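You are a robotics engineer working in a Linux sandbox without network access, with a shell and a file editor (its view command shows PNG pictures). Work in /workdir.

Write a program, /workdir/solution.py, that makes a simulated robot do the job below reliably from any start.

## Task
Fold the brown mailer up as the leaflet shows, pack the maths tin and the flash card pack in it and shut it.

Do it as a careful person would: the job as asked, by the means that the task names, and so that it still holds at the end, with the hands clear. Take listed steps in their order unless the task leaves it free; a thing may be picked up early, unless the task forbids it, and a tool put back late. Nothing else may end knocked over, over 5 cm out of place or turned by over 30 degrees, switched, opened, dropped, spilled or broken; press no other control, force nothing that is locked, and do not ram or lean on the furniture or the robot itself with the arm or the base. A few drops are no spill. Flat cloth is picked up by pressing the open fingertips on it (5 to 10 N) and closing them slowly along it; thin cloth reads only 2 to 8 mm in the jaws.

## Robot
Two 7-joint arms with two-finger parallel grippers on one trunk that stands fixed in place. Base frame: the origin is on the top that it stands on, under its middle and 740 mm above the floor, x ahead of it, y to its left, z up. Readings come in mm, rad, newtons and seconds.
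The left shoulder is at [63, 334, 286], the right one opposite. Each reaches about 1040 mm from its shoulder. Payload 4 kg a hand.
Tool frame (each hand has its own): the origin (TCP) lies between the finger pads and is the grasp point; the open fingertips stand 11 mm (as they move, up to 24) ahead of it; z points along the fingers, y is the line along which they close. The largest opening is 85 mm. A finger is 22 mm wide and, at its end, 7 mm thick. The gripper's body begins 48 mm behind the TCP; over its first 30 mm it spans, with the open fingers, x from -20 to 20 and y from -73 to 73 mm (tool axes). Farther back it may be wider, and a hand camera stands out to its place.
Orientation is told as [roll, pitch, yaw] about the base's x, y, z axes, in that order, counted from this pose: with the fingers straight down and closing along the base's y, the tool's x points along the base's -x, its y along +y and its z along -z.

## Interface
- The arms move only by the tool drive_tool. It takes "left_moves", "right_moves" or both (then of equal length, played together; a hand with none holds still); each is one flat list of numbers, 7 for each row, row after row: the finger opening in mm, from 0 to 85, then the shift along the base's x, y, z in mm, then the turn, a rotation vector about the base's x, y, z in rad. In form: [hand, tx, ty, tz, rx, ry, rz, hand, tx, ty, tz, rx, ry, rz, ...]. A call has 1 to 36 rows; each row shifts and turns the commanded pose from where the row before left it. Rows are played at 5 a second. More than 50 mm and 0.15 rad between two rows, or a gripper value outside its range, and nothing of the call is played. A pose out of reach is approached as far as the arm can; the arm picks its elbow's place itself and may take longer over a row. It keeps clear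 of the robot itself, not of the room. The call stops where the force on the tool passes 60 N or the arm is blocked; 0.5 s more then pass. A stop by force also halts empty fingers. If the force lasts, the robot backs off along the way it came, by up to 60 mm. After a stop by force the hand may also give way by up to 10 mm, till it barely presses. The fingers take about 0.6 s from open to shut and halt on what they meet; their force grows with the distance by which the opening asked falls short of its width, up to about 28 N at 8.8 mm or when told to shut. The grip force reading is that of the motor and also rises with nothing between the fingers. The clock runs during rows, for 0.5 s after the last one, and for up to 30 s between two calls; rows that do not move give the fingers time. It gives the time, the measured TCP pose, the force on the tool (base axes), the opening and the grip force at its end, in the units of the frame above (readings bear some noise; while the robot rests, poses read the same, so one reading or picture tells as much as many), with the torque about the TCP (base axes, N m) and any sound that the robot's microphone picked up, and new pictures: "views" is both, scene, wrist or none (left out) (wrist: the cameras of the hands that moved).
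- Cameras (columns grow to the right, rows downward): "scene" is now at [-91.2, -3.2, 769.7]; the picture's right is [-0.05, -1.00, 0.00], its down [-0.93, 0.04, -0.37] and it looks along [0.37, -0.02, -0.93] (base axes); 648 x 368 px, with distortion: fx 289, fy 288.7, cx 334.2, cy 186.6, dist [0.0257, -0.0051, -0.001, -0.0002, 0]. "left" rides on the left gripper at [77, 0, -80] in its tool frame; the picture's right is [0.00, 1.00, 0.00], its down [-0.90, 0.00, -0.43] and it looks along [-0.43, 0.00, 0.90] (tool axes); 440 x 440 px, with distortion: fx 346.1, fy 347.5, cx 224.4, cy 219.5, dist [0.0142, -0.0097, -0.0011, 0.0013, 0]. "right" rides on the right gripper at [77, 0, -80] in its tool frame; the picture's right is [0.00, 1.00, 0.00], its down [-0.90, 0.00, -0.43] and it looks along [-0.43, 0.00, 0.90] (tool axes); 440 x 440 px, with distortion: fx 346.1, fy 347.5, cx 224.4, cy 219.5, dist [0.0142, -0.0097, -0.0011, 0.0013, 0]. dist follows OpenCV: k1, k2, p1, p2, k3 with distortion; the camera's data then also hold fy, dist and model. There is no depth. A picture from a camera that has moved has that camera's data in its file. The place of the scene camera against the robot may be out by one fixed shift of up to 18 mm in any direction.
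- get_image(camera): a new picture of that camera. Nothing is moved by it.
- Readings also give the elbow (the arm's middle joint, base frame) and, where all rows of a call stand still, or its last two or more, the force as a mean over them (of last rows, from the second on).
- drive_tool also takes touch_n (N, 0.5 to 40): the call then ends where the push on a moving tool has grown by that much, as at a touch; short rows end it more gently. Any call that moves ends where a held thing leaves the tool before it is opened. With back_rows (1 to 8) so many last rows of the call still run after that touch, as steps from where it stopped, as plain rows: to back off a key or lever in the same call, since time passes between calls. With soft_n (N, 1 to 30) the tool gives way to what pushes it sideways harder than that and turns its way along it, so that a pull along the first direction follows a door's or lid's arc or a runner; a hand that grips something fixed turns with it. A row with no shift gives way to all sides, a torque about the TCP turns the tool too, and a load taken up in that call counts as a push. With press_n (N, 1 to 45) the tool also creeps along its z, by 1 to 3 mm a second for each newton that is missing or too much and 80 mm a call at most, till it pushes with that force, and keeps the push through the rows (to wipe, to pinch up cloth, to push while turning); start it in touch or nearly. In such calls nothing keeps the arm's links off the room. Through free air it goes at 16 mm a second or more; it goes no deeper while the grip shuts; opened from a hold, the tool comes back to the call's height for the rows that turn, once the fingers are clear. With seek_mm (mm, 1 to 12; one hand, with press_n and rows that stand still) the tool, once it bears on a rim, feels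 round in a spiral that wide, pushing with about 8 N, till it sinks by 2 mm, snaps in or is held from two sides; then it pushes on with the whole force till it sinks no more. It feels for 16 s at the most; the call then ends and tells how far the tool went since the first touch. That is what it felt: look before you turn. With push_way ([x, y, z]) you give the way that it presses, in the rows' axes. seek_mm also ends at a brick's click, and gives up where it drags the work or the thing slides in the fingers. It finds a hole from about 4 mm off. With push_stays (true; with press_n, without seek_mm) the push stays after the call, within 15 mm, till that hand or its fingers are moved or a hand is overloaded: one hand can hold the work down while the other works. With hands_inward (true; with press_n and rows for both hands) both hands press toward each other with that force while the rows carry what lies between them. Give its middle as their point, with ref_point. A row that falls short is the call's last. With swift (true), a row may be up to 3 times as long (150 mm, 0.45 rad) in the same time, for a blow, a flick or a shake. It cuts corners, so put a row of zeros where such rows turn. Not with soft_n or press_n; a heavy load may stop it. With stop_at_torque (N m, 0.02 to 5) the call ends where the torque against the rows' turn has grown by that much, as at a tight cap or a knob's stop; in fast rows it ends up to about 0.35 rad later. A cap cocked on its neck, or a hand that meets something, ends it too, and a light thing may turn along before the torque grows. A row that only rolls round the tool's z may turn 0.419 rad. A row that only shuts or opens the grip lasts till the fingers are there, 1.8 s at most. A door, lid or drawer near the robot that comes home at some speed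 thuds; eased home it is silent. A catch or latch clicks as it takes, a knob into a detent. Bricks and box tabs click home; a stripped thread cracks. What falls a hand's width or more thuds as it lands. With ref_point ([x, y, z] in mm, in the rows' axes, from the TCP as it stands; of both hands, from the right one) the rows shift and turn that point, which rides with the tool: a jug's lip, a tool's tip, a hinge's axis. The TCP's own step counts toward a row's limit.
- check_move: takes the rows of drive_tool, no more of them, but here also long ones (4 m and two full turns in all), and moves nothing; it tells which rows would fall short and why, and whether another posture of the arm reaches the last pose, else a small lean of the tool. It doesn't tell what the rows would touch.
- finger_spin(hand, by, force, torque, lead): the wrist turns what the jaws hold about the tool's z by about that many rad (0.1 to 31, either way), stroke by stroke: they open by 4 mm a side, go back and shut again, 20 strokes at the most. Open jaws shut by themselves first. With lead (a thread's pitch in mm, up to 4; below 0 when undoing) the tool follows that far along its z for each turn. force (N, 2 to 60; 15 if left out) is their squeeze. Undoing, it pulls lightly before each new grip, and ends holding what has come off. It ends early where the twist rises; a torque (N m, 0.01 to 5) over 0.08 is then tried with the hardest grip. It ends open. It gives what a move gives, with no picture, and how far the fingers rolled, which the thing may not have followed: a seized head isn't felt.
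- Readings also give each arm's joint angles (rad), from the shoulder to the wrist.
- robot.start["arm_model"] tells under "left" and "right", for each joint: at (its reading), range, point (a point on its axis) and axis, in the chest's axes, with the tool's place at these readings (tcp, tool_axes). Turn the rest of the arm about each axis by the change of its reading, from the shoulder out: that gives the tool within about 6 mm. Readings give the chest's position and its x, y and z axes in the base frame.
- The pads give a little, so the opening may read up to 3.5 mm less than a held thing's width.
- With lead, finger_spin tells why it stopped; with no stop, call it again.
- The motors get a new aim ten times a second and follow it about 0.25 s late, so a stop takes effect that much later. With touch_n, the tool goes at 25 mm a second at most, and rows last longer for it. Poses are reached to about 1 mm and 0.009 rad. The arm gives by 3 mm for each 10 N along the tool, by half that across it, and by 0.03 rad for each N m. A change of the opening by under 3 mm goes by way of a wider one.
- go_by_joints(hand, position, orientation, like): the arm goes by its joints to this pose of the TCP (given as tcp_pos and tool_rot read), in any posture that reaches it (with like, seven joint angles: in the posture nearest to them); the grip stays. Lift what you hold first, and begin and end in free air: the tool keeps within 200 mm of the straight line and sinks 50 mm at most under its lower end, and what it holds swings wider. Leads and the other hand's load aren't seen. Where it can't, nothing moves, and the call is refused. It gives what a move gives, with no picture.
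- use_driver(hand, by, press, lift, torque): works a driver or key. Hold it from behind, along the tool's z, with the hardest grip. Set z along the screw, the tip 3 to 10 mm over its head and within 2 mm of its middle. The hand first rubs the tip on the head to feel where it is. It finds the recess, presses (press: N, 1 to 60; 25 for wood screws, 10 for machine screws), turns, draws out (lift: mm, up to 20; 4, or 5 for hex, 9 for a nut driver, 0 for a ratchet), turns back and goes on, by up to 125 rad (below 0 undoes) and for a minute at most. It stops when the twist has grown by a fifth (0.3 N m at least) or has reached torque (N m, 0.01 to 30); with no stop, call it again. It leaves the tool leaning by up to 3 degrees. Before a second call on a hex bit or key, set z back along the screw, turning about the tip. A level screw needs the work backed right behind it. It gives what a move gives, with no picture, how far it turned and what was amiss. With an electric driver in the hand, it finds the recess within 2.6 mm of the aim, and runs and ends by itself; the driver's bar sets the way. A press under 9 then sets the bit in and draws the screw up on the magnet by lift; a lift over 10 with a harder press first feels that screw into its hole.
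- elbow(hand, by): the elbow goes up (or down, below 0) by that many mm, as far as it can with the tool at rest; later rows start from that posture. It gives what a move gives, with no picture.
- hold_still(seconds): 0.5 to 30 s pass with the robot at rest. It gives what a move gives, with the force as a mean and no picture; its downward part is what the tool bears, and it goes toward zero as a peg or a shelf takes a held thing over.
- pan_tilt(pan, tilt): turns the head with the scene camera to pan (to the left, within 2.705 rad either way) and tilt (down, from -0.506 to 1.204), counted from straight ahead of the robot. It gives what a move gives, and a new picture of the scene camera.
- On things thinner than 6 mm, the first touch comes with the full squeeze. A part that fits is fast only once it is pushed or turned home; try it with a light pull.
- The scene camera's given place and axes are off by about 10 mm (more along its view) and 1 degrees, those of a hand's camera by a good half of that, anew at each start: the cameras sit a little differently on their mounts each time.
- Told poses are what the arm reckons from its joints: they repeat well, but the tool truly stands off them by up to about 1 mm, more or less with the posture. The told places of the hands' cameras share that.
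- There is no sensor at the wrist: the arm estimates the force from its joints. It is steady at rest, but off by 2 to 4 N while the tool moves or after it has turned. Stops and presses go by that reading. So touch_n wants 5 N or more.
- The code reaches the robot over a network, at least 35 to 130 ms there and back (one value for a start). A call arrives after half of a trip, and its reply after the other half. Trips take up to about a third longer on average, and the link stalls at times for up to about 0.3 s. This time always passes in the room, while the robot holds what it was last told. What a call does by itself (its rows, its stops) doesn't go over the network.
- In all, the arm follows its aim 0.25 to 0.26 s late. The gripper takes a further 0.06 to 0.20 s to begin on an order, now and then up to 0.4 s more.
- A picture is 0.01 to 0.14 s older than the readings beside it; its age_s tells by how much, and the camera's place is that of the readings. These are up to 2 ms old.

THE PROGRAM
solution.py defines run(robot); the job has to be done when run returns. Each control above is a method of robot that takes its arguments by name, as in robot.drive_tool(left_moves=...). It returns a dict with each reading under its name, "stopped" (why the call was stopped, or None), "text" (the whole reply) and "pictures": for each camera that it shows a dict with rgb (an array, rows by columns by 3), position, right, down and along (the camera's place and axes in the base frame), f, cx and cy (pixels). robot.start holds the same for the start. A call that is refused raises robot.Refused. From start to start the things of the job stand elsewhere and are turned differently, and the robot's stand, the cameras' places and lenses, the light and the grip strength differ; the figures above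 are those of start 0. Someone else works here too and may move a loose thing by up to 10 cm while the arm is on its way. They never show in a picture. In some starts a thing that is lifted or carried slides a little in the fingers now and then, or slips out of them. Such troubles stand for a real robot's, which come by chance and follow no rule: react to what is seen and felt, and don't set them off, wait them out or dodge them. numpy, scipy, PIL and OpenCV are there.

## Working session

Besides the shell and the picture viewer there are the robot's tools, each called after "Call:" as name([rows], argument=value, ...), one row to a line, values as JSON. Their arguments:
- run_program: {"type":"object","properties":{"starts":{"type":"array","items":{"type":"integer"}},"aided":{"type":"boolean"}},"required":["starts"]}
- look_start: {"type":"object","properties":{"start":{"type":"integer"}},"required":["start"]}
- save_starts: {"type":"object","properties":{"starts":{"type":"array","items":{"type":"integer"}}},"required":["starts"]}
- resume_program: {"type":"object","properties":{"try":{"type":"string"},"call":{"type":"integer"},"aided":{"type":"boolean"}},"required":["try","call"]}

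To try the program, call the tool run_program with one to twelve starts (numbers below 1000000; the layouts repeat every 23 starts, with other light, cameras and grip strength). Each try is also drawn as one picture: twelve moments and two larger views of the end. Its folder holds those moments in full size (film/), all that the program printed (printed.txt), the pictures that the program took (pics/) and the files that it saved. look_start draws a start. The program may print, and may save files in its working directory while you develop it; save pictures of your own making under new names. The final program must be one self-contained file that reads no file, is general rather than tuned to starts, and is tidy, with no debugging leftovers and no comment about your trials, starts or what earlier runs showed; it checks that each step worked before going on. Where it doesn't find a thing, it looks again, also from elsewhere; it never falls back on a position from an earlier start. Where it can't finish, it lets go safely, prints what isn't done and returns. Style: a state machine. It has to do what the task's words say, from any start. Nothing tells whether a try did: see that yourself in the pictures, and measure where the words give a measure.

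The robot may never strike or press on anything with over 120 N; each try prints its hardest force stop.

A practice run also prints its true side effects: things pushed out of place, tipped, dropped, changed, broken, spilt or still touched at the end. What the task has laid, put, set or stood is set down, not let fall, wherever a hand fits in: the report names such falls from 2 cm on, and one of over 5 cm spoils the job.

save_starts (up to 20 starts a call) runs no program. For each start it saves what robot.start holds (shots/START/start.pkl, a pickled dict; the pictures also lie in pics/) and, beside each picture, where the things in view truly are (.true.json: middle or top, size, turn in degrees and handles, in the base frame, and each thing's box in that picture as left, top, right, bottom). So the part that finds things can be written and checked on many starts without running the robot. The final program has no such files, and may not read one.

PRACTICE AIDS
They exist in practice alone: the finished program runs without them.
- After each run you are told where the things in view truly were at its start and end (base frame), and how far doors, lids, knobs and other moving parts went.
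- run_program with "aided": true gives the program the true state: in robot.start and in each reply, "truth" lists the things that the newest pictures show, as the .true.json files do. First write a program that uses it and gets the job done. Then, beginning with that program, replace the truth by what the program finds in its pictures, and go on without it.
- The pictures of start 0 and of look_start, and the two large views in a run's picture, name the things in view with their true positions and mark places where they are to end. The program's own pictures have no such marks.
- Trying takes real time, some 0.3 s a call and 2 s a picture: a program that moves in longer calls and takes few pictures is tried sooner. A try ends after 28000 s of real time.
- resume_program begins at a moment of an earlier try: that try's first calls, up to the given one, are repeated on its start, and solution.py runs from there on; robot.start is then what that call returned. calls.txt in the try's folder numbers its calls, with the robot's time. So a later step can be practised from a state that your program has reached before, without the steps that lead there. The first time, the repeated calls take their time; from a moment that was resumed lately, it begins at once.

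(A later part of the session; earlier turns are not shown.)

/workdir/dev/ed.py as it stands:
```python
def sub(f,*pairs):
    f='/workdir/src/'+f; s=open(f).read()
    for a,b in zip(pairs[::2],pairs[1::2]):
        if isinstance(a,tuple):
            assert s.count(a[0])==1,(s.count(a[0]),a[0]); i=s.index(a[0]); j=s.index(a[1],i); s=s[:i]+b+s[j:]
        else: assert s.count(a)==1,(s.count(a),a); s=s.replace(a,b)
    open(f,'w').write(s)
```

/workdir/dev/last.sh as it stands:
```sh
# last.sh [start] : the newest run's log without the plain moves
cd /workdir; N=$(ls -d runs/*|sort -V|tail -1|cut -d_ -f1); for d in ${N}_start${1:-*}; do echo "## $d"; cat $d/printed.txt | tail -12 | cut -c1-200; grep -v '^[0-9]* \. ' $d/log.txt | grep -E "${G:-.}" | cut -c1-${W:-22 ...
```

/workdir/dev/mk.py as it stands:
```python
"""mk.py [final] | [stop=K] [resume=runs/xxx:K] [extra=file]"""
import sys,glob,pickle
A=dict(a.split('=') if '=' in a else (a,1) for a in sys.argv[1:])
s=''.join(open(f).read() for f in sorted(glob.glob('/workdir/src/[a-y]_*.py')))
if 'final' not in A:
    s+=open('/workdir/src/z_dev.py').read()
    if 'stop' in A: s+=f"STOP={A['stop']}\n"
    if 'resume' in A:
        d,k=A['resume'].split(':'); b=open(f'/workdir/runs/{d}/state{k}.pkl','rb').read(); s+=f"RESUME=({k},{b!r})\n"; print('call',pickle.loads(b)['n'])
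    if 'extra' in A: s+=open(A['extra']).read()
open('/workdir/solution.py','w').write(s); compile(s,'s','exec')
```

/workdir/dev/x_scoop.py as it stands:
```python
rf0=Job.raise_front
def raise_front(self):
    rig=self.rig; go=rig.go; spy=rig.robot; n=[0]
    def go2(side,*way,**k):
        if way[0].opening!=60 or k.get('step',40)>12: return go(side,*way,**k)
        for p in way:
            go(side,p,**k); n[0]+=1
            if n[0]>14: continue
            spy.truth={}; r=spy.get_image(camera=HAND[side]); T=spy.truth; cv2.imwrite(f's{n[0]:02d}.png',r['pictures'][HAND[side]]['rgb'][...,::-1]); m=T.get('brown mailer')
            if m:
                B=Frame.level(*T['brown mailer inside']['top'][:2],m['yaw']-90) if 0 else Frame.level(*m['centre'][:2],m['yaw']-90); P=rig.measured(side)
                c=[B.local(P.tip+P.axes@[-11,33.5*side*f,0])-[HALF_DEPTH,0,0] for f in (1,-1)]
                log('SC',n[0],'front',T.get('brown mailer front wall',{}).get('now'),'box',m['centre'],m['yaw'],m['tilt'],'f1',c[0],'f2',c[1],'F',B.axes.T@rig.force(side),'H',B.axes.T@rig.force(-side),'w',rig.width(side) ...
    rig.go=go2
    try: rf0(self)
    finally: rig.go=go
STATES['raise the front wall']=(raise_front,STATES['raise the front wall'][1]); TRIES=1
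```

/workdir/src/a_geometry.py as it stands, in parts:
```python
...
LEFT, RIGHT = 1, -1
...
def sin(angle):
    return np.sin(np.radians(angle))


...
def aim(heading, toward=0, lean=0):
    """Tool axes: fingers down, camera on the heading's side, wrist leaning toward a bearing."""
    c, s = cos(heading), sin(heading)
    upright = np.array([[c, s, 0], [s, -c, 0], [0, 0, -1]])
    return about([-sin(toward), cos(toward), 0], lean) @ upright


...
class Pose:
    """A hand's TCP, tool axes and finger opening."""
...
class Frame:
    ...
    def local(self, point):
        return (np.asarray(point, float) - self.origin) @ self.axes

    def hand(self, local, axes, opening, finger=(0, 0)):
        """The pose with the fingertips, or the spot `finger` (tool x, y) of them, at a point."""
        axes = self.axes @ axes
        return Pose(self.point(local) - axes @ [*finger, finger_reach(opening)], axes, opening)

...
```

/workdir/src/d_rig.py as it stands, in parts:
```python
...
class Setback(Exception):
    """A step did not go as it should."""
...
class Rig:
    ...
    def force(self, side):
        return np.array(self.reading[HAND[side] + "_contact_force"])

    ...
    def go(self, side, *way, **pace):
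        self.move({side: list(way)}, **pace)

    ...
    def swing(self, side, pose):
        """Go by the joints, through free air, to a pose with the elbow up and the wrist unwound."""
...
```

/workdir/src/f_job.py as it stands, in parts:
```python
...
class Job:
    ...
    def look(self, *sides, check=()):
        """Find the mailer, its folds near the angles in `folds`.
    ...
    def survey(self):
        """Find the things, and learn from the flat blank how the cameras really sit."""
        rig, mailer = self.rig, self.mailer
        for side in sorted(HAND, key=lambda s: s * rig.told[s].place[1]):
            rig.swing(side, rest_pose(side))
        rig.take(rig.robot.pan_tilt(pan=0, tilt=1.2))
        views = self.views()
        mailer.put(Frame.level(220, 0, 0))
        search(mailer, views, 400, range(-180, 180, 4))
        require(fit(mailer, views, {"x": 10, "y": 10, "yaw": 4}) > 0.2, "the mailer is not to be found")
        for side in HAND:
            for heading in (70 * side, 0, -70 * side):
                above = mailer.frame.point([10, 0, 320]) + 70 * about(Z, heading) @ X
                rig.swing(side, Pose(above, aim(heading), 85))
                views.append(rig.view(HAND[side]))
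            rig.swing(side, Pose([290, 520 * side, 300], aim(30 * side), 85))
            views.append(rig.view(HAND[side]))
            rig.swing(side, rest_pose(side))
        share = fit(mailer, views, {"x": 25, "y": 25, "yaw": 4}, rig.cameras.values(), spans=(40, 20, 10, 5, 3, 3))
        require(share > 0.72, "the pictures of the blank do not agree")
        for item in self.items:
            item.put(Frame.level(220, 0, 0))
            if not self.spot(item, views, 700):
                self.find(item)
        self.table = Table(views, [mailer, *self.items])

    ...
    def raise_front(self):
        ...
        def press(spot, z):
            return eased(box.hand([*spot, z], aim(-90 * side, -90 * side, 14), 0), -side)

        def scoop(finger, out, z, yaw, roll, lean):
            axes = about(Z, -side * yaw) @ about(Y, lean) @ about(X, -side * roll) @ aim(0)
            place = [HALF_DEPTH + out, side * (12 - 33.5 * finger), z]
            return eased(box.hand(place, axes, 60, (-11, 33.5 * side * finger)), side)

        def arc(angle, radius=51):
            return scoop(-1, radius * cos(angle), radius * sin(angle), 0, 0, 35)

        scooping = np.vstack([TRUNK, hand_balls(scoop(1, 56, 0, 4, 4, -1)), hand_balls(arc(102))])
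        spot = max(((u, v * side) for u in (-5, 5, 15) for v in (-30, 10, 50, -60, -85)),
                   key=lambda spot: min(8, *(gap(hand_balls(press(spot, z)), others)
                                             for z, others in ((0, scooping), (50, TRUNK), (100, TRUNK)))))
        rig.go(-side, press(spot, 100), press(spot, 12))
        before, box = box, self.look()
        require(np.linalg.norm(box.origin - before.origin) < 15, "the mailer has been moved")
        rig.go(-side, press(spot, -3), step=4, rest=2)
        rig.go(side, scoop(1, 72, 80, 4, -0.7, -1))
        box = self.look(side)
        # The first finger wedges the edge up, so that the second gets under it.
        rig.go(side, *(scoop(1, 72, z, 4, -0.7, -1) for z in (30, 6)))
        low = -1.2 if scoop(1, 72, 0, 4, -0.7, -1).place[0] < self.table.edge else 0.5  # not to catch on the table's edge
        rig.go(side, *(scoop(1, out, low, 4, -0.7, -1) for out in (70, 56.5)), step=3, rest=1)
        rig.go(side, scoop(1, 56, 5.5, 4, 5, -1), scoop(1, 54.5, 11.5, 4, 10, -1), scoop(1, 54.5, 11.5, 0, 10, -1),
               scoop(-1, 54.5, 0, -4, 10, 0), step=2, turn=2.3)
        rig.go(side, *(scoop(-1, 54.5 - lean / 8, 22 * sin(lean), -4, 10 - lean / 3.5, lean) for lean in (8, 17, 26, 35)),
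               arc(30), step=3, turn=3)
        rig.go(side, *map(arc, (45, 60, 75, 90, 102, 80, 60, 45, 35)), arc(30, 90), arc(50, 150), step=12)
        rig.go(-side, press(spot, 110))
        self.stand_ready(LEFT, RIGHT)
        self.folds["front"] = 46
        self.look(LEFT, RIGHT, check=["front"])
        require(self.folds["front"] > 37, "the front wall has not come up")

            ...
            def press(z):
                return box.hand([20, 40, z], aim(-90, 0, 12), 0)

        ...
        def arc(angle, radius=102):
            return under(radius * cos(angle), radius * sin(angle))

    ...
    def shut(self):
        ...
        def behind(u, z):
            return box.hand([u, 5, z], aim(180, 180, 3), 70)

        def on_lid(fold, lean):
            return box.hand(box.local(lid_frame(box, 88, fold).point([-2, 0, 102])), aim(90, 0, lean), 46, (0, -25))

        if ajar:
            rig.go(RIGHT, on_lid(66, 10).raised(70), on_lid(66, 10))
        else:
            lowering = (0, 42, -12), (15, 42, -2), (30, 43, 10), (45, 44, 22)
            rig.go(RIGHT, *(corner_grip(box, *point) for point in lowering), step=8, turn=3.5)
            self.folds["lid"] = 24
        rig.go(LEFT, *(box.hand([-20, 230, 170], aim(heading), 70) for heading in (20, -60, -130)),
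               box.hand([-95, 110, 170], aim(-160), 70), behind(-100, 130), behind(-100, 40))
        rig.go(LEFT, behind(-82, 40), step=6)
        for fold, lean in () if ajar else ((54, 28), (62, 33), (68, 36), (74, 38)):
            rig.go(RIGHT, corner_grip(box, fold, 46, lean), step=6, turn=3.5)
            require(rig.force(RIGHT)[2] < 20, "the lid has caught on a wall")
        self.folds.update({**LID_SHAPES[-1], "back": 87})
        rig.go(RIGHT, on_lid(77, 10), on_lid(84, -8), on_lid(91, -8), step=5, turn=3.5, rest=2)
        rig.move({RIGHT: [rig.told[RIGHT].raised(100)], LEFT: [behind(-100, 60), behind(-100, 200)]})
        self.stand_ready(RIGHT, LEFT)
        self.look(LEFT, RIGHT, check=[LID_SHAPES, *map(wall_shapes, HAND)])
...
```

```bash
cd /workdir; G='SC|!!|LOOK' sh dev/last.sh
```

```text
## runs/061_start22
The mailer is folded, packed and shut.
44 LOOK 3 0.97 155,121,-3 err 1,0,0
46 LOOK 1 1.00 155,120,-3 err 1,-1,0
50 LOOK 2 0.92 156,121,-3 err 2,0,0
SC 1 front 0.0 box [154.0, 121.0, 2.0] 87.0 0 f1 [ 71.9 -22.1  -0. ] f2 [76.6 44.7  0.5] F [-3.7 -1.5  5.1] H [-3.  -4.4 16.1] w 60.5
SC 2 front 0.0 box [154.0, 121.0, 2.0] 87.0 0 f1 [ 63.  -22.2   0. ] f2 [67.1 44.7  0.6] F [5.1 1.4 3.1] H [-3.2 -4.6 15.8] w 59.6
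SC 3 front 4.9 box [153.0, 122.0, 2.0] 87.0 0 f1 [ 62.7 -22.5   5.6] f2 [67.4 44.1  0.1] F [3.3 0.4 1. ] H [-2.9 -3.7 15. ] w 59.6
SC 4 front 9.1 box [152.0, 122.0, 2.0] 87.0 0 f1 [ 62.2 -22.8  11.2] f2 [67.  43.1  0.1] F [ 2.1  0.3 -0.2] H [-3.  -3.3 15.5] w 59.6
SC 5 front 8.5 box [152.0, 122.0, 2.0] 87.0 0 f1 [ 62.4 -22.8  11.7] f2 [62.8 43.2  0.1] F [ 3.  -0.1  2.4] H [-2.9 -3.5 15.5] w 59.9
SC 6 front 7.3 box [151.0, 122.0, 2.0] 88.0 0 f1 [ 65.3 -23.6  12.1] f2 [62.6 42.3  0.4] F [0.5 0.  1. ] H [-4.4 -3.5 15.2] w 59.9
SC 7 front 8.8 box [150.0, 123.0, 2.0] 88.0 0 f1 [ 65.8 -24.5  11.6] f2 [61.8 41.8  2.8] F [-1.1  1.2  1.8] H [-4.5 -3.7 15.2] w 59.9
SC 8 front 11.0 box [150.0, 123.0, 2.0] 88.0 0 f1 [ 64.8 -24.6  11.8] f2 [60.5 42.   6.3] F [-0.3  2.2  1.3] H [-4.4 -3.4 15. ] w 60.5
SC 9 front 12.9 box [150.0, 123.0, 2.0] 88.0 0 f1 [ 63.7 -24.7  12. ] f2 [59.5 42.1  9.3] F [-1.8  3.2  1.9] H [-4.6 -3.6 14.5] w 60.5
SC 10 front 14.9 box [150.0, 123.0, 2.0] 88.0 0 f1 [ 61.3 -24.7  12.4] f2 [58.5 42.3 12.4] F [-1.5 -0.7  2.1] H [-4.4 -3.9 14.3] w 59.9
SC 11 front 27.4 box [150.0, 123.0, 2.0] 88.0 0 f1 [ 53.3 -25.3  24.4] f2 [54.4 41.7 24.7] F [ 2.9  2.1 -0.5] H [-4.8 -3.1 14.6] w 59.9
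SC 12 front 40.6 box [150.0, 123.0, 2.0] 88.0 0 f1 [ 44.6 -25.3  35.2] f2 [45.6 41.7 35.4] F [ 1.1 -0.7  1.5] H [-5.  -3.1 14.6] w 59.9
SC 13 front 54.3 box [150.0, 123.0, 2.0] 88.0 0 f1 [ 32.7 -25.1  43.5] f2 [33.8 41.8 43.8] F [0.  0.  0.3] H [-5.1 -3.1 14.5] w 59.9
SC 14 front 68.1 box [150.0, 123.0, 2.0] 88.0 0 f1 [ 20.9 -25.   49. ] f2 [22.  42.  49.1] F [ 1.4 -1.   2.2] H [-5.2 -3.2 14.7] w 60.5
94 LOOK 3 0.98 152,122,-2 err 2,0,0 front=46/46
```

```bash
cd /workdir/dev; cat > /tmp/e.py <<'E'
import sys; sys.path.insert(0,'/workdir/dev')
from ed import sub
sub('f_job.py',
'''        rig.go(-side, press(spot, -3), step=4, rest=2)
''','''        rig.go(-side, press(spot, -3), step=4, rest=2)
        rig.go(-side, press(spot, -3 - 0.3 * np.clip(28 - rig.force(-side)[2], 0, 15)))
''',
('''        low = -1.2 if''','''        rig.go(side, *map(arc, (45'''),
'''        over_edge = scoop(1, 72, 0, 4, -0.7, -1).place[0] > self.table.edge
        rig.go(side, *(scoop(1, out, 0.5 if over_edge else -1, 4, -0.7, -1) for out in (70, 56)), step=3, rest=1)
        rig.go(side, scoop(1, 55.5, 6, 4, 5, -1), scoop(1, 54, 12, 4, 10, -1), scoop(1, 54, 12, 0, 10, -1),
               *(scoop(-1, 54 - lean / 8, 0.3 + 22 * sin(lean), -4, 10 - lean / 3.5, lean) for lean in range(0, 36, 7)),
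               step=4, turn=4.2)
        rig.go(side, arc(30), step=4)
''')
E
python3 /tmp/e.py; sed -i 's/for p in way:/for p in [way]:/; s/go(side,p,\*\*k)/go(side,*p,**k)/' x_scoop.py; python3 mk.py resume=059_start22:2 stop=2 extra=x_scoop.py
```

```text
call 39
```

Call:
resume_program(try="059_start22", call=39, aided=true)

```text
start 22: the program ran to its end; ended at 127 s after 28 calls; force stops 0; side effects: none; picture: runs/062_start22/film.png
truly, at the start (base frame, mm): brown mailer middle [154.0, 121.0, 2.0], turned 87.0 degrees; maths tin middle [179.0, -219.0, 9.0], turned 36.0 degrees; brown mailer inside top [150.0, 122.0, 3.0], turned 87.0 degrees; flash card pack middle [201.0, 528.0, 9.0], turned -179.0 degrees; brown mailer front wall middle [252.0, 116.0, 2.0], turned to 0.0 degrees (shut 90.0, open 0.0); brown mailer left front ear middle [244.0, -18.0, 2.0], turned to -0.0 degrees (shut 90.0, open 0.0); leaflet middle [-134.0, 503.0, 133.0], turned 99.0 degrees; brown mailer right front ear middle [258.0, 251.0, 2.0], turned to -0.0 degrees (shut 90.0, open 0.0); brown mailer left outer wall middle [147.0, -18.0, 2.0], turned to 0.0 degrees (shut 90.0, open 0.0); brown mailer left wall top middle [145.0, -53.0, 2.0], turned to 0.0 degrees (shut 90.0, open 0.0); brown mailer left inner wall middle [143.0, -88.0, 2.0], turned to 0.0 degrees (shut 90.0, open 0.0); brown mailer right outer wall middle [162.0, 261.0, 2.0], turned to 0.0 degrees (shut 90.0, open 0.0)
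truly, at the end (base frame, mm): brown mailer middle [152.0, 122.0, 2.0], turned 88.0 degrees; maths tin middle [202.0, -520.0, 9.0], turned 0.0 degrees; brown mailer inside top [148.0, 122.0, 3.0], turned 88.0 degrees; flash card pack middle [201.0, 528.0, 9.0], turned -179.0 degrees; brown mailer right front ear middle [245.0, 254.0, 23.0], turned to 0.0 degrees (shut 90.0, open 0.0); brown mailer front wall middle [241.0, 119.0, 23.0], turned to 44.0 degrees (shut 90.0, open 0.0); brown mailer right outer wall middle [156.0, 262.0, 2.0], turned to 0.0 degrees (shut 90.0, open 0.0); brown mailer left front ear middle [236.0, -15.0, 23.0], turned to 0.0 degrees (shut 90.0, open 0.0); brown mailer right wall top middle [158.0, 297.0, 2.0], turned to -0.0 degrees (shut 90.0, open 0.0); brown mailer right inner wall middle [159.0, 331.0, 2.0], turned to -0.0 degrees (shut 90.0, open 0.0); brown mailer left inner wall middle [145.0, -87.0, 2.0], turned to -0.0 degrees (shut 90.0, open 0.0); brown mailer left wall top middle [146.0, -52.0, 2.0], turned to -0.0 degrees (shut 90.0, open 0.0); brown mailer left outer wall middle [147.0, -18.0, 2.0], turned to 0.1 degrees (shut 90.0, open 0.0); brown mailer right back ear middle [60.0, 260.0, 2.0], turned to 0.0 degrees (shut 90.0, open 0.0); brown mailer back wall middle [54.0, 125.0, 2.0], turned to 0.0 degrees (shut 90.0, open 0.0)
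truly, parts that move: brown mailer front wall turns from 90 (shut) to 0 (open) degrees: 0 at the start, 0 to 44 on the way, 44 at the end; brown mailer left front ear turns from 90 (shut) to 0 (open) degrees: -0 at the start, -0 to -0 on the way, 0 at the end; brown mailer right front ear turns from 90 (shut) to 0 (open) degrees: -0 at the start, -0 to -0 on the way, 0 at the end; brown mailer left outer wall turns from 90 (shut) to 0 (open) degrees: 0 at the start, 0 to 0.1 on the way, 0.1 at the end; brown mailer left wall top turns from 90 (shut) to 0 (open) degrees: 0 at the start, 0 to 0 on the way, -0 at the end; brown mailer left inner wall turns from 90 (shut) to 0 (open) degrees: 0 at the start, 0 to 0 on the way, -0 at the end; brown mailer right outer wall turns from 90 (shut) to 0 (open) degrees: 0 at the start, 0 to 0 on the way, 0 at the end; brown mailer right wall top turns from 90 (shut) to 0 (open) degrees: 0 at the start, 0 to 0 on the way, -0 at the end
The mailer is folded, packed and shut.
```

```bash
cd /workdir; G='SC|!!|LOOK' sh dev/last.sh; cd dev; cat > x_shut.py <<'E'
req0=require; N=[0,0]
def require(c,p):
    if 'caught' in p:
        N[0]+=1
        if N[0]==3: raise Setback('injected catch')
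    if 'stayed shut' in p:
        N[1]+=1
        if N[1]==1: raise Setback('injected ajar')
    req0(c,p)
E
python3 mk.py resume=059_start8:14 extra=x_shut.py
```

```text
## runs/062_start22
The mailer is folded, packed and shut.
44 LOOK 3 0.97 155,121,-3 err 1,0,0
46 LOOK 1 1.00 155,120,-3 err 1,-1,0
51 LOOK 2 0.93 155,121,-3 err 1,0,0
SC 1 front 0.0 box [154.0, 122.0, 2.0] 87.0 0 f1 [ 63.5 -23.    0.2] f2 [67.4 43.9  0.8] F [5.5 0.6 2.5] H [-3.6 -7.9 23.3] w 59.6
SC 2 front 16.3 box [152.0, 123.0, 2.0] 88.0 0 f1 [ 59.  -24.5  12.5] f2 [56.2 42.5 12.4] F [-0.9  0.2 -1.4] H [-5.2 -5.5 22.5] w 59.9
SC 3 front 28.2 box [152.0, 123.0, 2.0] 88.0 0 f1 [ 52.  -24.4  24.4] f2 [52.8 42.6 24.3] F [ 4.5  1.6 -0.2] H [-5.5 -5.6 23. ] w 59.9
SC 4 front 44.0 box [152.0, 123.0, 2.0] 88.0 0 f1 [ 98.4 -26.5 115.4] f2 [ 99.8  40.5 115.2] F [-5.1  1.1  0.4] H [-5.4 -5.7 22.6] w 59.9
67 LOOK 3 0.98 153,122,-2 err 1,0,0 front=44/44
call 290
```

Call:
resume_program(try="059_start8", call=290, aided=true)

```text
start 8: the program ran to its end; ended at 670 s after 57 calls; force stops 0; side effects: none; picture: runs/063_start8/film.png
truly, at the start (base frame, mm): brown mailer middle [257.0, -74.0, 2.0], turned 87.0 degrees; maths tin middle [307.0, -410.0, 9.0], turned 103.0 degrees; brown mailer inside top [253.0, -74.0, 3.0], turned 87.0 degrees; flash card pack middle [168.0, 232.0, 9.0], turned 145.0 degrees; brown mailer right front ear middle [362.0, 55.0, 2.0], turned to -0.0 degrees (shut 90.0, open 0.0); brown mailer front wall middle [355.0, -80.0, 2.0], turned to 0.0 degrees (shut 90.0, open 0.0); brown mailer right outer wall middle [266.0, 66.0, 2.0], turned to 0.0 degrees (shut 90.0, open 0.0); brown mailer right wall top middle [268.0, 100.0, 2.0], turned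 to 0.0 degrees (shut 90.0, open 0.0); brown mailer right inner wall middle [270.0, 135.0, 2.0], turned to 0.0 degrees (shut 90.0, open 0.0); brown mailer left front ear middle [346.0, -214.0, 2.0], turned to -0.0 degrees (shut 90.0, open 0.0); brown mailer left wall top middle [247.0, -249.0, 2.0], turned to 0.0 degrees (shut 90.0, open 0.0); brown mailer left inner wall middle [245.0, -283.0, 2.0], turned to 0.0 degrees (shut 90.0, open 0.0); brown mailer left outer wall middle [249.0, -214.0, 2.0], turned to 0.0 degrees (shut 90.0, open 0.0); brown mailer right back ear middle [169.0, 66.0, 2.0], turned to 0.0 degrees (shut 90.0, open 0.0); brown mailer back wall middle [159.0, -68.0, 2.0], turned to -0.0 degrees (shut 90.0, open 0.0); brown mailer left back ear middle [153.0, -203.0, 2.0], turned to 0.0 degrees (shut 90.0, open 0.0)
truly, at the end (base frame, mm): brown mailer middle [221.0, 10.0, 2.0], turned 53.0 degrees; brown mailer right wall top middle [283.0, 95.0, 65.0], turned to 85.5 degrees (shut 90.0, open 0.0); brown mailer right outer wall middle [285.0, 97.0, 33.0], turned to 89.5 degrees (shut 90.0, open 0.0); brown mailer right front ear middle [315.0, 71.0, 35.0], turned to 89.5 degrees (shut 90.0, open 0.0); brown mailer right inner wall middle [281.0, 92.0, 34.0], turned to 93.8 degrees (shut 90.0, open 0.0); brown mailer right lid wing middle [273.0, 85.0, 42.0], turned to 103.2 degrees (shut 90.0, open 0.0); brown mailer front wall middle [277.0, -31.0, 33.0], turned to 84.5 degrees (shut 90.0, open 0.0); brown mailer tuck flap middle [271.0, -27.0, 38.0], turned to 86.9 degrees (shut 90.0, open 0.0); brown mailer left front ear middle [190.0, -98.0, 35.0], turned to 89.5 degrees (shut 90.0, open 0.0); brown mailer lid middle [217.0, 13.0, 65.0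], turned to 91.6 degrees (shut 90.0, open 0.0); brown mailer left wall top middle [158.0, -74.0, 65.0], turned to 88.2 degrees (shut 90.0, open 0.0); brown mailer left lid wing middle [164.0, -63.0, 42.0], turned to 101.4 degrees (shut 90.0, open 0.0); brown mailer left inner wall middle [160.0, -71.0, 34.0], turned to 91.2 degrees (shut 90.0, open 0.0); brown mailer left outer wall middle [156.0, -77.0, 33.0], turned to 89.5 degrees (shut 90.0, open 0.0); brown mailer back wall middle [166.0, 50.0, 33.0], turned to 87.6 degrees (shut 90.0, open 0.0)
truly, parts that move: brown mailer right front ear turns from 90 (shut) to 0 (open) degrees: -0 at the start, -0 to 152.2 on the way, 89.5 at the end; brown mailer front wall turns from 90 (shut) to 0 (open) degrees: 0 at the start, 0 to 90 on the way, 84.5 at the end; brown mailer right outer wall turns from 90 (shut) to 0 (open) degrees: 0 at the start, 0 to 90.4 on the way, 89.5 at the end; brown mailer right wall top turns from 90 (shut) to 0 (open) degrees: 0 at the start, 0 to 92.8 on the way, 85.5 at the end; brown mailer right inner wall turns from 90 (shut) to 0 (open) degrees: 0 at the start, 0 to 107.5 on the way, 93.8 at the end; brown mailer left front ear turns from 90 (shut) to 0 (open) degrees: -0 at the start, -0 to 150.8 on the way, 89.5 at the end; brown mailer left wall top turns from 90 (shut) to 0 (open) degrees: 0 at the start, 0 to 98.3 on the way, 88.2 at the end; brown mailer left inner wall turns from 90 (shut) to 0 (open) degrees: 0 at the start, 0 to 109.4 on the way, 91.2 at the end
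Could not shut the lid: injected catch
Could not shut the lid: injected ajar
The mailer is folded, packed and shut.
```

```bash
cd /workdir; d=$(ls -d runs/*|sort -V|tail -1); cat $d/log.txt | grep -v -E 'MOVED.*flash|stand_ready' | sed -E 's/ q [-0-9,]+//g; s/ (fe|be|t|i)[LR]=[-0-9/]+//g' | cut -c1-170
```

```text
== 14 shut the lid from call 290 t 542.8
291 LOOK 1 0.98 229,8,-36 err 0,-1,1 front=86/84 back=85/87 tuck=98/95 oL=90 wL=101 oR=90/90 wR=101/102
292 MOVED shut:1434 maths 230,4,12,-126,0 > 220,6,12,-127,0
292 . 547.4 dr shut:1434 r p 253,-10,154 F 4,-5,0 w 44.4 
293 . 555.3 dr shut:1436 l p 171,98,160 F 2,0,5 w 70.3 
294 . 556.6 dr shut:1436 l p 149,72,57 F 1,2,2 w 70.3 
295 MOVED shut:1438 maths 220,6,12,-127,0 > 224,3,12,-126,0
295 . 557.8 dr shut:1438 l p 162,63,57 F -2,3,2 w 70.3 
296 . 559.6 dr shut:1440 r p 263,-16,136 F 6,-3,0 w 46.3 
297 . 560.8 dr shut:1440 r p 269,-20,120 F 5,-6,0 w 46.1 
298 . 562.0 dr shut:1440 r p 271,-22,109 F 5,-6,-1 w 46.3 
299 MOVED let_go:912 maths 224,3,12,-126,0 > 226,2,12,-126,0
299 . 563.3 dr let_go:912 l p 164,62,56 F -3,4,0 w 85.2 
300 MOVED let_go:912 maths 226,2,12,-126,0 > 222,5,12,-127,0
300 . 565.1 dr let_go:912 l p 160,64,146 F 1,1,2 w 85.2 
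301 . 567.0 dr let_go:912 l p 160,65,280 F 1,2,2 w 85.2 
302 . 568.6 dr let_go:912 r p 270,-22,109 F 4,-2,-3 w 70.8 
303 . 570.1 dr let_go:912 r p 313,-54,182 F 2,-3,-5 w 70.8 
304 . 571.7 dr let_go:912 r p 313,-54,280 F 2,-4,-3 w 70.8 
310 LOOK 3 0.95 218,10,-37 err -2,-1,0 front=84/84 back=89/88 lid=69/72 tuck=96/94 oL=89/90 wL=101/103 oR=92/90 wR=101/101
== 14 shut the lid from call 310 t 585.8
311 LOOK 1 1.00 220,9,-36 err 0,-2,1 front=86/84 back=87/88 lid=72/72 tuck=96/94 oL=90/90 wL=101/103 oR=90/90 wR=101/101
312 . 591.8 dr shut:1431 r p 261,-21,127 F 2,-3,-1 w 46.3 
313 . 600.4 dr shut:1436 l p 142,73,147 F 0,2,1 w 70.3 
314 . 602.5 dr shut:1436 l p 141,73,56 F 0,0,2 w 70.3 
315 . 603.6 dr shut:1438 l p 155,63,56 F 1,0,3 w 70.3 
316 . 607.2 dr shut:1443 r p 265,-24,94 F 3,-3,2 w 46.3 
317 . 609.3 dr shut:1444 l p 142,73,216 F 2,2,1 w 70.3 r p 265,-24,193 F 0,-3,-5 w 46.3 
323 LOOK 3 0.90 219,10,-37 err -2,0,0 front=83/84 back=89/88 lid=88/91 tuck=88/87 oL=88/90 wL=101/103 oR=91/90 wR=101/101
324 . 624.6 dr let_go:912 l p 390,220,210 F -1,-4,-1 w 85.2 
325 . 626.2 dr let_go:912 l p 416,257,288 F -1,-6,-2 w 85.2 
326 . 626.9 dr let_go:912 l p 416,257,288 F -1,-4,-2 w 85.2 
327 . 628.1 dr let_go:912 r p 391,-221,211 F 2,-4,-2 w 85.2 
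328 . 629.6 dr let_go:912 r p 417,-258,289 F 3,-4,-4 w 85.2 
329 . 630.4 dr let_go:912 r p 417,-258,288 F 3,-4,-3 w 85.2 
334 LOOK 3 0.93 219,10,-37 err -2,0,0 front=83/84 back=89/88 lid=87/91 tuck=88/87 oL=89/90 wL=101/103 oR=93/90 wR=101/101
== 14 shut the lid from call 334 t 633.6
335 LOOK 1 0.98 221,10,-36 err 0,0,1 front=89/84 back=88/88 lid=92/91 tuck=88/87 oL=91/90 wL=101/103 oR=90/90 wR=101/101
336 . 638.2 dr shut:1431 r p 261,-19,128 F 1,-2,-2 w 46.1 
337 . 646.9 dr shut:1436 l p 143,74,147 F 1,3,2 w 70.1 
338 . 648.0 dr shut:1436 l p 143,74,56 F 3,2,3 w 70.1 
339 . 649.9 dr shut:1438 l p 157,63,57 F 2,2,2 w 70.1 
340 . 653.5 dr shut:1443 r p 265,-22,93 F 2,-1,0 w 46.1 
341 . 655.5 dr shut:1444 l p 142,74,216 F 0,0,1 w 70.1 r p 265,-22,193 F 1,-1,-4 w 46.1 
347 LOOK 3 0.93 218,9,-37 err -3,-1,0 front=83/84 back=89/88 lid=88/92 tuck=88/87 oL=88/90 wL=101/103 oR=91/90 wR=101/101
```

```bash
cd /workdir; for f in runs/048*/log.txt runs/05[89]*/log.txt; do awk '/^== 1[45] shut/{p=1} p' $f | grep -E 'LOOK|MOVED.*maths' | head -3 | cut -c1-62 | sed -E 's/MOVED shut:[0-9]+ maths//; s/,12,/ /g; s/ front.*//' | tr '\n' '|'; echo; done | grep .; cd dev; sed -i 's/N\[0\]==3/N[0]==1/; s/N\[1\]==1/N[1]==9/' x_shut.py; python3 mk.py resume=059_start8:14 extra=x_shut.py
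```

```text
292 LOOK 1 0.99 224,10,-36 err 2,2,1|293  222,11 -126,0 > 219,10 -126,0|302  219,10 -126,0 > 223,9 -126,0|
251 LOOK 1 0.99 231,7,-36 err 1,0,0|252  233,6 54,0 > 229,6 54,0|260  229,6 54,0 > 233,3 54,0|
318 LOOK 1 0.97 240,-1,-36 err 2,-1,0|319  240,-4 53,0 > 235,-4 54,0|322  235,-4 54,0 > 237,-5 53,0|
298 LOOK 1 0.99 223 -37 err 1,2,0|315 LOOK 3 0.98 222,6,-37 err 0,1,0|
291 LOOK 1 0.97 240,-2,-36 err 3,1,0|293  235,-14 -127,0 > 230,-12 -128,|300  230,-12 -128,0 > 232,-14 -128,|
261 LOOK 1 0.97 231,3,-37 err 0,-1,0|270  233,0 54,0 > 235,-2 54,0|277 LOOK 3 0.96 234,0,-37 err 0,-2,0|
260 LOOK 1 0.99 237,1,-35 err 2,0,0|261  240,2 -125,0 > 235,1 -126,0|269  235,1 -126,0 > 238,-3 -125,0|
305 LOOK 1 0.99 243,-1,-36 err 2,0,0|306  245,-5 54,0 > 242,-5 54,0|309  242,-5 54,0 > 244,-7 54,0|
313 LOOK 1 1.00 222,2,-36 err 1,0,0|330 LOOK 3 0.97 225,0,-36 err 1,1,0|
312 LOOK 1 0.99 240,0,-36 err 0,-1,0|313  243,-1 -125,0 > 240,-3 -126,0|321  240,-3 -126,0 > 245,-7 -126,0|
354 LOOK 1 0.99 230,5,-37 err 0,0,0|355  234,5 -127,0 > 230,4 -127,0|363  230,4 -127,0 > 231,2 -128,0|
323 LOOK 1 0.98 222,7,-37 err 1,-1,0|339 LOOK 3 0.96 223,4,-37 err 1,0,0|
321 LOOK 1 1.00 231,6,-36 err 3,-1,1|337 LOOK 3 0.96 232,4,-37 err 0,1,0|
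289 LOOK 1 1.00 233,6,-36 err 2,1,1|298  231,3 -127,0 > 235,0 -128,0|305 LOOK 3 0.89 236,3,-37 err 1,1,0|
291 LOOK 1 1.00 229,9,-36 err 0,0,1|292  230,4 -126,0 > 220,7 -127,0|295  220,7 -127,0 > 226,3 -126,0|
call 290
```

Call:
resume_program(try="059_start8", call=290, aided=true)

```text
start 8: the program ran to its end; ended at 651 s after 48 calls; force stops 0; side effects: none; picture: runs/064_start8/film.png
truly, at the start (base frame, mm): brown mailer middle [257.0, -74.0, 2.0], turned 87.0 degrees; maths tin middle [307.0, -410.0, 9.0], turned 103.0 degrees; brown mailer inside top [253.0, -74.0, 3.0], turned 87.0 degrees; flash card pack middle [168.0, 232.0, 9.0], turned 145.0 degrees; brown mailer right front ear middle [362.0, 55.0, 2.0], turned to -0.0 degrees (shut 90.0, open 0.0); brown mailer front wall middle [355.0, -80.0, 2.0], turned to 0.0 degrees (shut 90.0, open 0.0); brown mailer right outer wall middle [266.0, 66.0, 2.0], turned to 0.0 degrees (shut 90.0, open 0.0); brown mailer right wall top middle [268.0, 100.0, 2.0], turned to 0.0 degrees (shut 90.0, open 0.0); brown mailer right inner wall middle [270.0, 135.0, 2.0], turned to 0.0 degrees (shut 90.0, open 0.0); brown mailer left front ear middle [346.0, -214.0, 2.0], turned to -0.0 degrees (shut 90.0, open 0.0); brown mailer left wall top middle [247.0, -249.0, 2.0], turned to 0.0 degrees (shut 90.0, open 0.0); brown mailer left inner wall middle [245.0, -283.0, 2.0], turned to 0.0 degrees (shut 90.0, open 0.0); brown mailer left outer wall middle [249.0, -214.0, 2.0], turned to 0.0 degrees (shut 90.0, open 0.0); brown mailer right back ear middle [169.0, 66.0, 2.0], turned to 0.0 degrees (shut 90.0, open 0.0); brown mailer back wall middle [159.0, -68.0, 2.0], turned to -0.0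 degrees (shut 90.0, open 0.0); brown mailer left back ear middle [153.0, -203.0, 2.0], turned to 0.0 degrees (shut 90.0, open 0.0)
truly, at the end (base frame, mm): brown mailer middle [234.0, 18.0, 2.0], turned 64.0 degrees; maths tin middle [237.0, 12.0, 12.0], turned -116.0 degrees; brown mailer right wall top middle [280.0, 113.0, 65.0], turned to 85.4 degrees (shut 90.0, open 0.0); brown mailer right front ear middle [315.0, 96.0, 35.0], turned to 89.5 degrees (shut 90.0, open 0.0); brown mailer right outer wall middle [281.0, 116.0, 33.0], turned to 89.5 degrees (shut 90.0, open 0.0); brown mailer right inner wall middle [278.0, 109.0, 34.0], turned to 93.9 degrees (shut 90.0, open 0.0); brown mailer right lid wing middle [271.0, 102.0, 42.0], turned to 103.1 degrees (shut 90.0, open 0.0); brown mailer left front ear middle [225.0, -94.0, 35.0], turned to 89.5 degrees (shut 90.0, open 0.0); brown mailer left wall top middle [189.0, -77.0, 65.0], turned to 88.1 degrees (shut 90.0, open 0.0); brown mailer front wall middle [297.0, -12.0, 33.0], turned to 84.5 degrees (shut 90.0, open 0.0); brown mailer tuck flap middle [290.0, -9.0, 37.0], turned to 86.3 degrees (shut 90.0, open 0.0); brown mailer lid middle [230.0, 20.0, 65.0], turned to 92.4 degrees (shut 90.0, open 0.0); brown mailer left outer wall middle [187.0, -80.0, 33.0], turned to 89.5 degrees (shut 90.0, open 0.0); brown mailer left lid wing middle [192.0, -64.0, 42.0], turned to 101.3 degrees (shut 90.0, open 0.0); brown mailer left inner wall middle [191.0, -73.0, 34.0], turned to 91.2 degrees (shut 90.0, open 0.0); brown mailer back wall middle [173.0, 47.0, 33.0], turned to 87.4 degrees (shut 90.0, open 0.0)
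truly, parts that move: brown mailer right front ear turns from 90 (shut) to 0 (open) degrees: -0 at the start, -0 to 89.5 on the way, 89.5 at the end; brown mailer front wall turns from 90 (shut) to 0 (open) degrees: 0 at the start, 0 to 84.5 on the way, 84.5 at the end; brown mailer right outer wall turns from 90 (shut) to 0 (open) degrees: 0 at the start, 0 to 89.6 on the way, 89.5 at the end; brown mailer right wall top turns from 90 (shut) to 0 (open) degrees: 0 at the start, 0 to 85.5 on the way, 85.4 at the end; brown mailer right inner wall turns from 90 (shut) to 0 (open) degrees: 0 at the start, 0 to 93.9 on the way, 93.9 at the end; brown mailer left front ear turns from 90 (shut) to 0 (open) degrees: -0 at the start, -0 to 89.5 on the way, 89.5 at the end; brown mailer left wall top turns from 90 (shut) to 0 (open) degrees: 0 at the start, 0 to 88.2 on the way, 88.1 at the end; brown mailer left inner wall turns from 90 (shut) to 0 (open) degrees: 0 at the start, 0 to 91.2 on the way, 91.2 at the end
Could not shut the lid: injected catch
The mailer is folded, packed and shut.
```

```bash
cd /workdir; d=$(ls -d runs/*|sort -V|tail -1); cat $d/log.txt | grep -v -E 'MOVED.*flash|stand_ready|dr let_go' | sed -E 's/ q [-0-9,]+//g; s/ (fe|be|t|i)[LR]=[-0-9/]+//g' | cut -c1-170 | tail -n +10 | head -50
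```

```text
298 MOVED let_go:912 maths 224,3,12,-126,0 > 218,8,12,-127,0
301 MOVED let_go:912 maths 218,8,12,-127,0 > 221,6,12,-127,0
308 LOOK 3 0.87 217,11,-37 err -2,-1,0 front=83/84 back=90/88 lid=32/35 tuck=39/56 oL=89/90 wL=104/103 oR=91/90 wR=102/101
== 14 shut the lid from call 308 t 582.8
311 LOOK 3 0.88 217,11,-37 err -2,-1,0 front=83/84 back=90 lid=32/35 tuck=41/56 oL=89/90 wL=104/103 oR=90 wR=102/101
312 . 587.1 dr lift_lid:1410 l p 262,79,119 F -2,-3,-3 w 85.2 
313 MOVED lift_lid:1411 maths 221,6,12,-127,0 > 234,17,12,-117,1
313 . 591.1 dr lift_lid:1411 l p 223,117,152 F 1,-4,-3 w 55.2 
315 LOOK 2 0.99 229,24,-27 err -2,1,0 tilt 1 front=84/84 back=86/88 tuck=54/56 oL=88/90 wL=111/113 oR=86/90 wR=101/101
316 . 593.2 dr fold_tuck:1399 r p 390,-220,210 F 2,-4,-2 w 30.0 
317 . 598.3 dr fold_tuck:1400 r p 132,78,256 F 2,-2,-2 w 0.0 
318 MOVED fold_tuck:1401 maths 234,17,12,-117,1 > 237,17,12,-116,0
318 . 601.3 dr fold_tuck:1401 r p 188,50,218 F 0,-2,5 w 0.0 
319 . 603.9 dr fold_tuck:1402 r p 156,66,261 F 3,-2,-2 w 44.9 
320 . 606.6 dr fold_tuck:1403 r p 171,58,207 F 2,-2,5 w 42.0 
321 MOVED lift_lid:1415 maths 237,17,12,-116,0 > 235,18,12,-115,0
321 . 609.4 dr lift_lid:1415 l p 262,218,185 F 1,-2,-1 w 75.6 
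322 LOOK 1 0.99 232,23,-25 err -1,-1,0 front=86/84 back=85/87 tuck=98/103 oL=90/90 wL=101/104 oR=87/90 wR=101/101
323 MOVED shut:1434 maths 235,18,12,-115,0 > 221,19,12,-114,0
323 . 613.5 dr shut:1434 r p 260,9,153 F 2,-3,0 w 43.7 
324 . 621.8 dr shut:1436 l p 143,71,145 F 3,1,3 w 70.8 
325 . 623.0 dr shut:1436 l p 144,71,56 F 1,0,0 w 70.8 
326 MOVED shut:1438 maths 221,19,12,-114,0 > 230,15,12,-115,0
326 . 624.1 dr shut:1438 l p 157,65,56 F -3,3,4 w 70.8 
327 . 626.0 dr shut:1440 r p 270,4,136 F 5,-6,0 w 46.8 
328 . 627.1 dr shut:1440 r p 276,2,120 F 5,-4,1 w 46.8 
329 . 628.3 dr shut:1440 r p 279,0,108 F 4,-5,0 w 46.3 
330 . 629.2 dr shut:1440 r p 281,-1,97 F 5,-5,3 w 46.3 
331 MOVED shut:1443 maths 230,15,12,-115,0 > 237,12,12,-116,0
331 . 633.6 dr shut:1443 r p 281,-1,92 F 1,-3,0 w 46.3 
332 . 635.5 dr shut:1444 l p 144,71,216 F 1,2,2 w 70.8 r p 281,-1,191 F 2,-2,-4 w 46.3 
338 LOOK 3 0.94 232,17,-25 err -2,-1,1 front=83/84 back=89/87 lid=91/92 tuck=88/86 oL=89/90 wL=101/103 oR=93/90 wR=101/101
```

```bash
cd /workdir/dev; cat > /tmp/e.py <<'E'
import sys; sys.path.insert(0,'/workdir/dev')
from ed import sub
sub('f_job.py',
'''            rig.swing(side, Pose([290, 520 * side, 300], aim(30 * side), 85))
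''','''            rig.go(side, Pose([290, 520 * side, 300], aim(30 * side), 85))
''',
'''            self.folds["lid"] = 24
        rig.go(LEFT, *(box.hand([-20, 230, 170], aim(heading), 70) for heading in (20, -60, -130)),
               box.hand([-95, 110, 170], aim(-160), 70), behind(-100, 130), behind(-100, 40))
''','''            self.folds["lid"] = 45
        clear = min(box.local(self.look().origin)[0] - 94, -100)  # the box may have slid back
        rig.go(LEFT, *(box.hand([-20, 230, 170], aim(heading), 70) for heading in (20, -60, -130)),
               box.hand([-95, 110, 170], aim(-160), 70), behind(clear, 130), behind(clear, 40))
''')
E
python3 /tmp/e.py; python3 dry.py 0 | cut -c1-250; python3 mk.py
```

```text
0 516s f(71,168,109)l16>240,320,180 m(247,-449,-152)r16>260,-200,-150 3s m(260,-200,-150)r8>box f(240,320,180)l16>box [shut:1444 hands 4]
```

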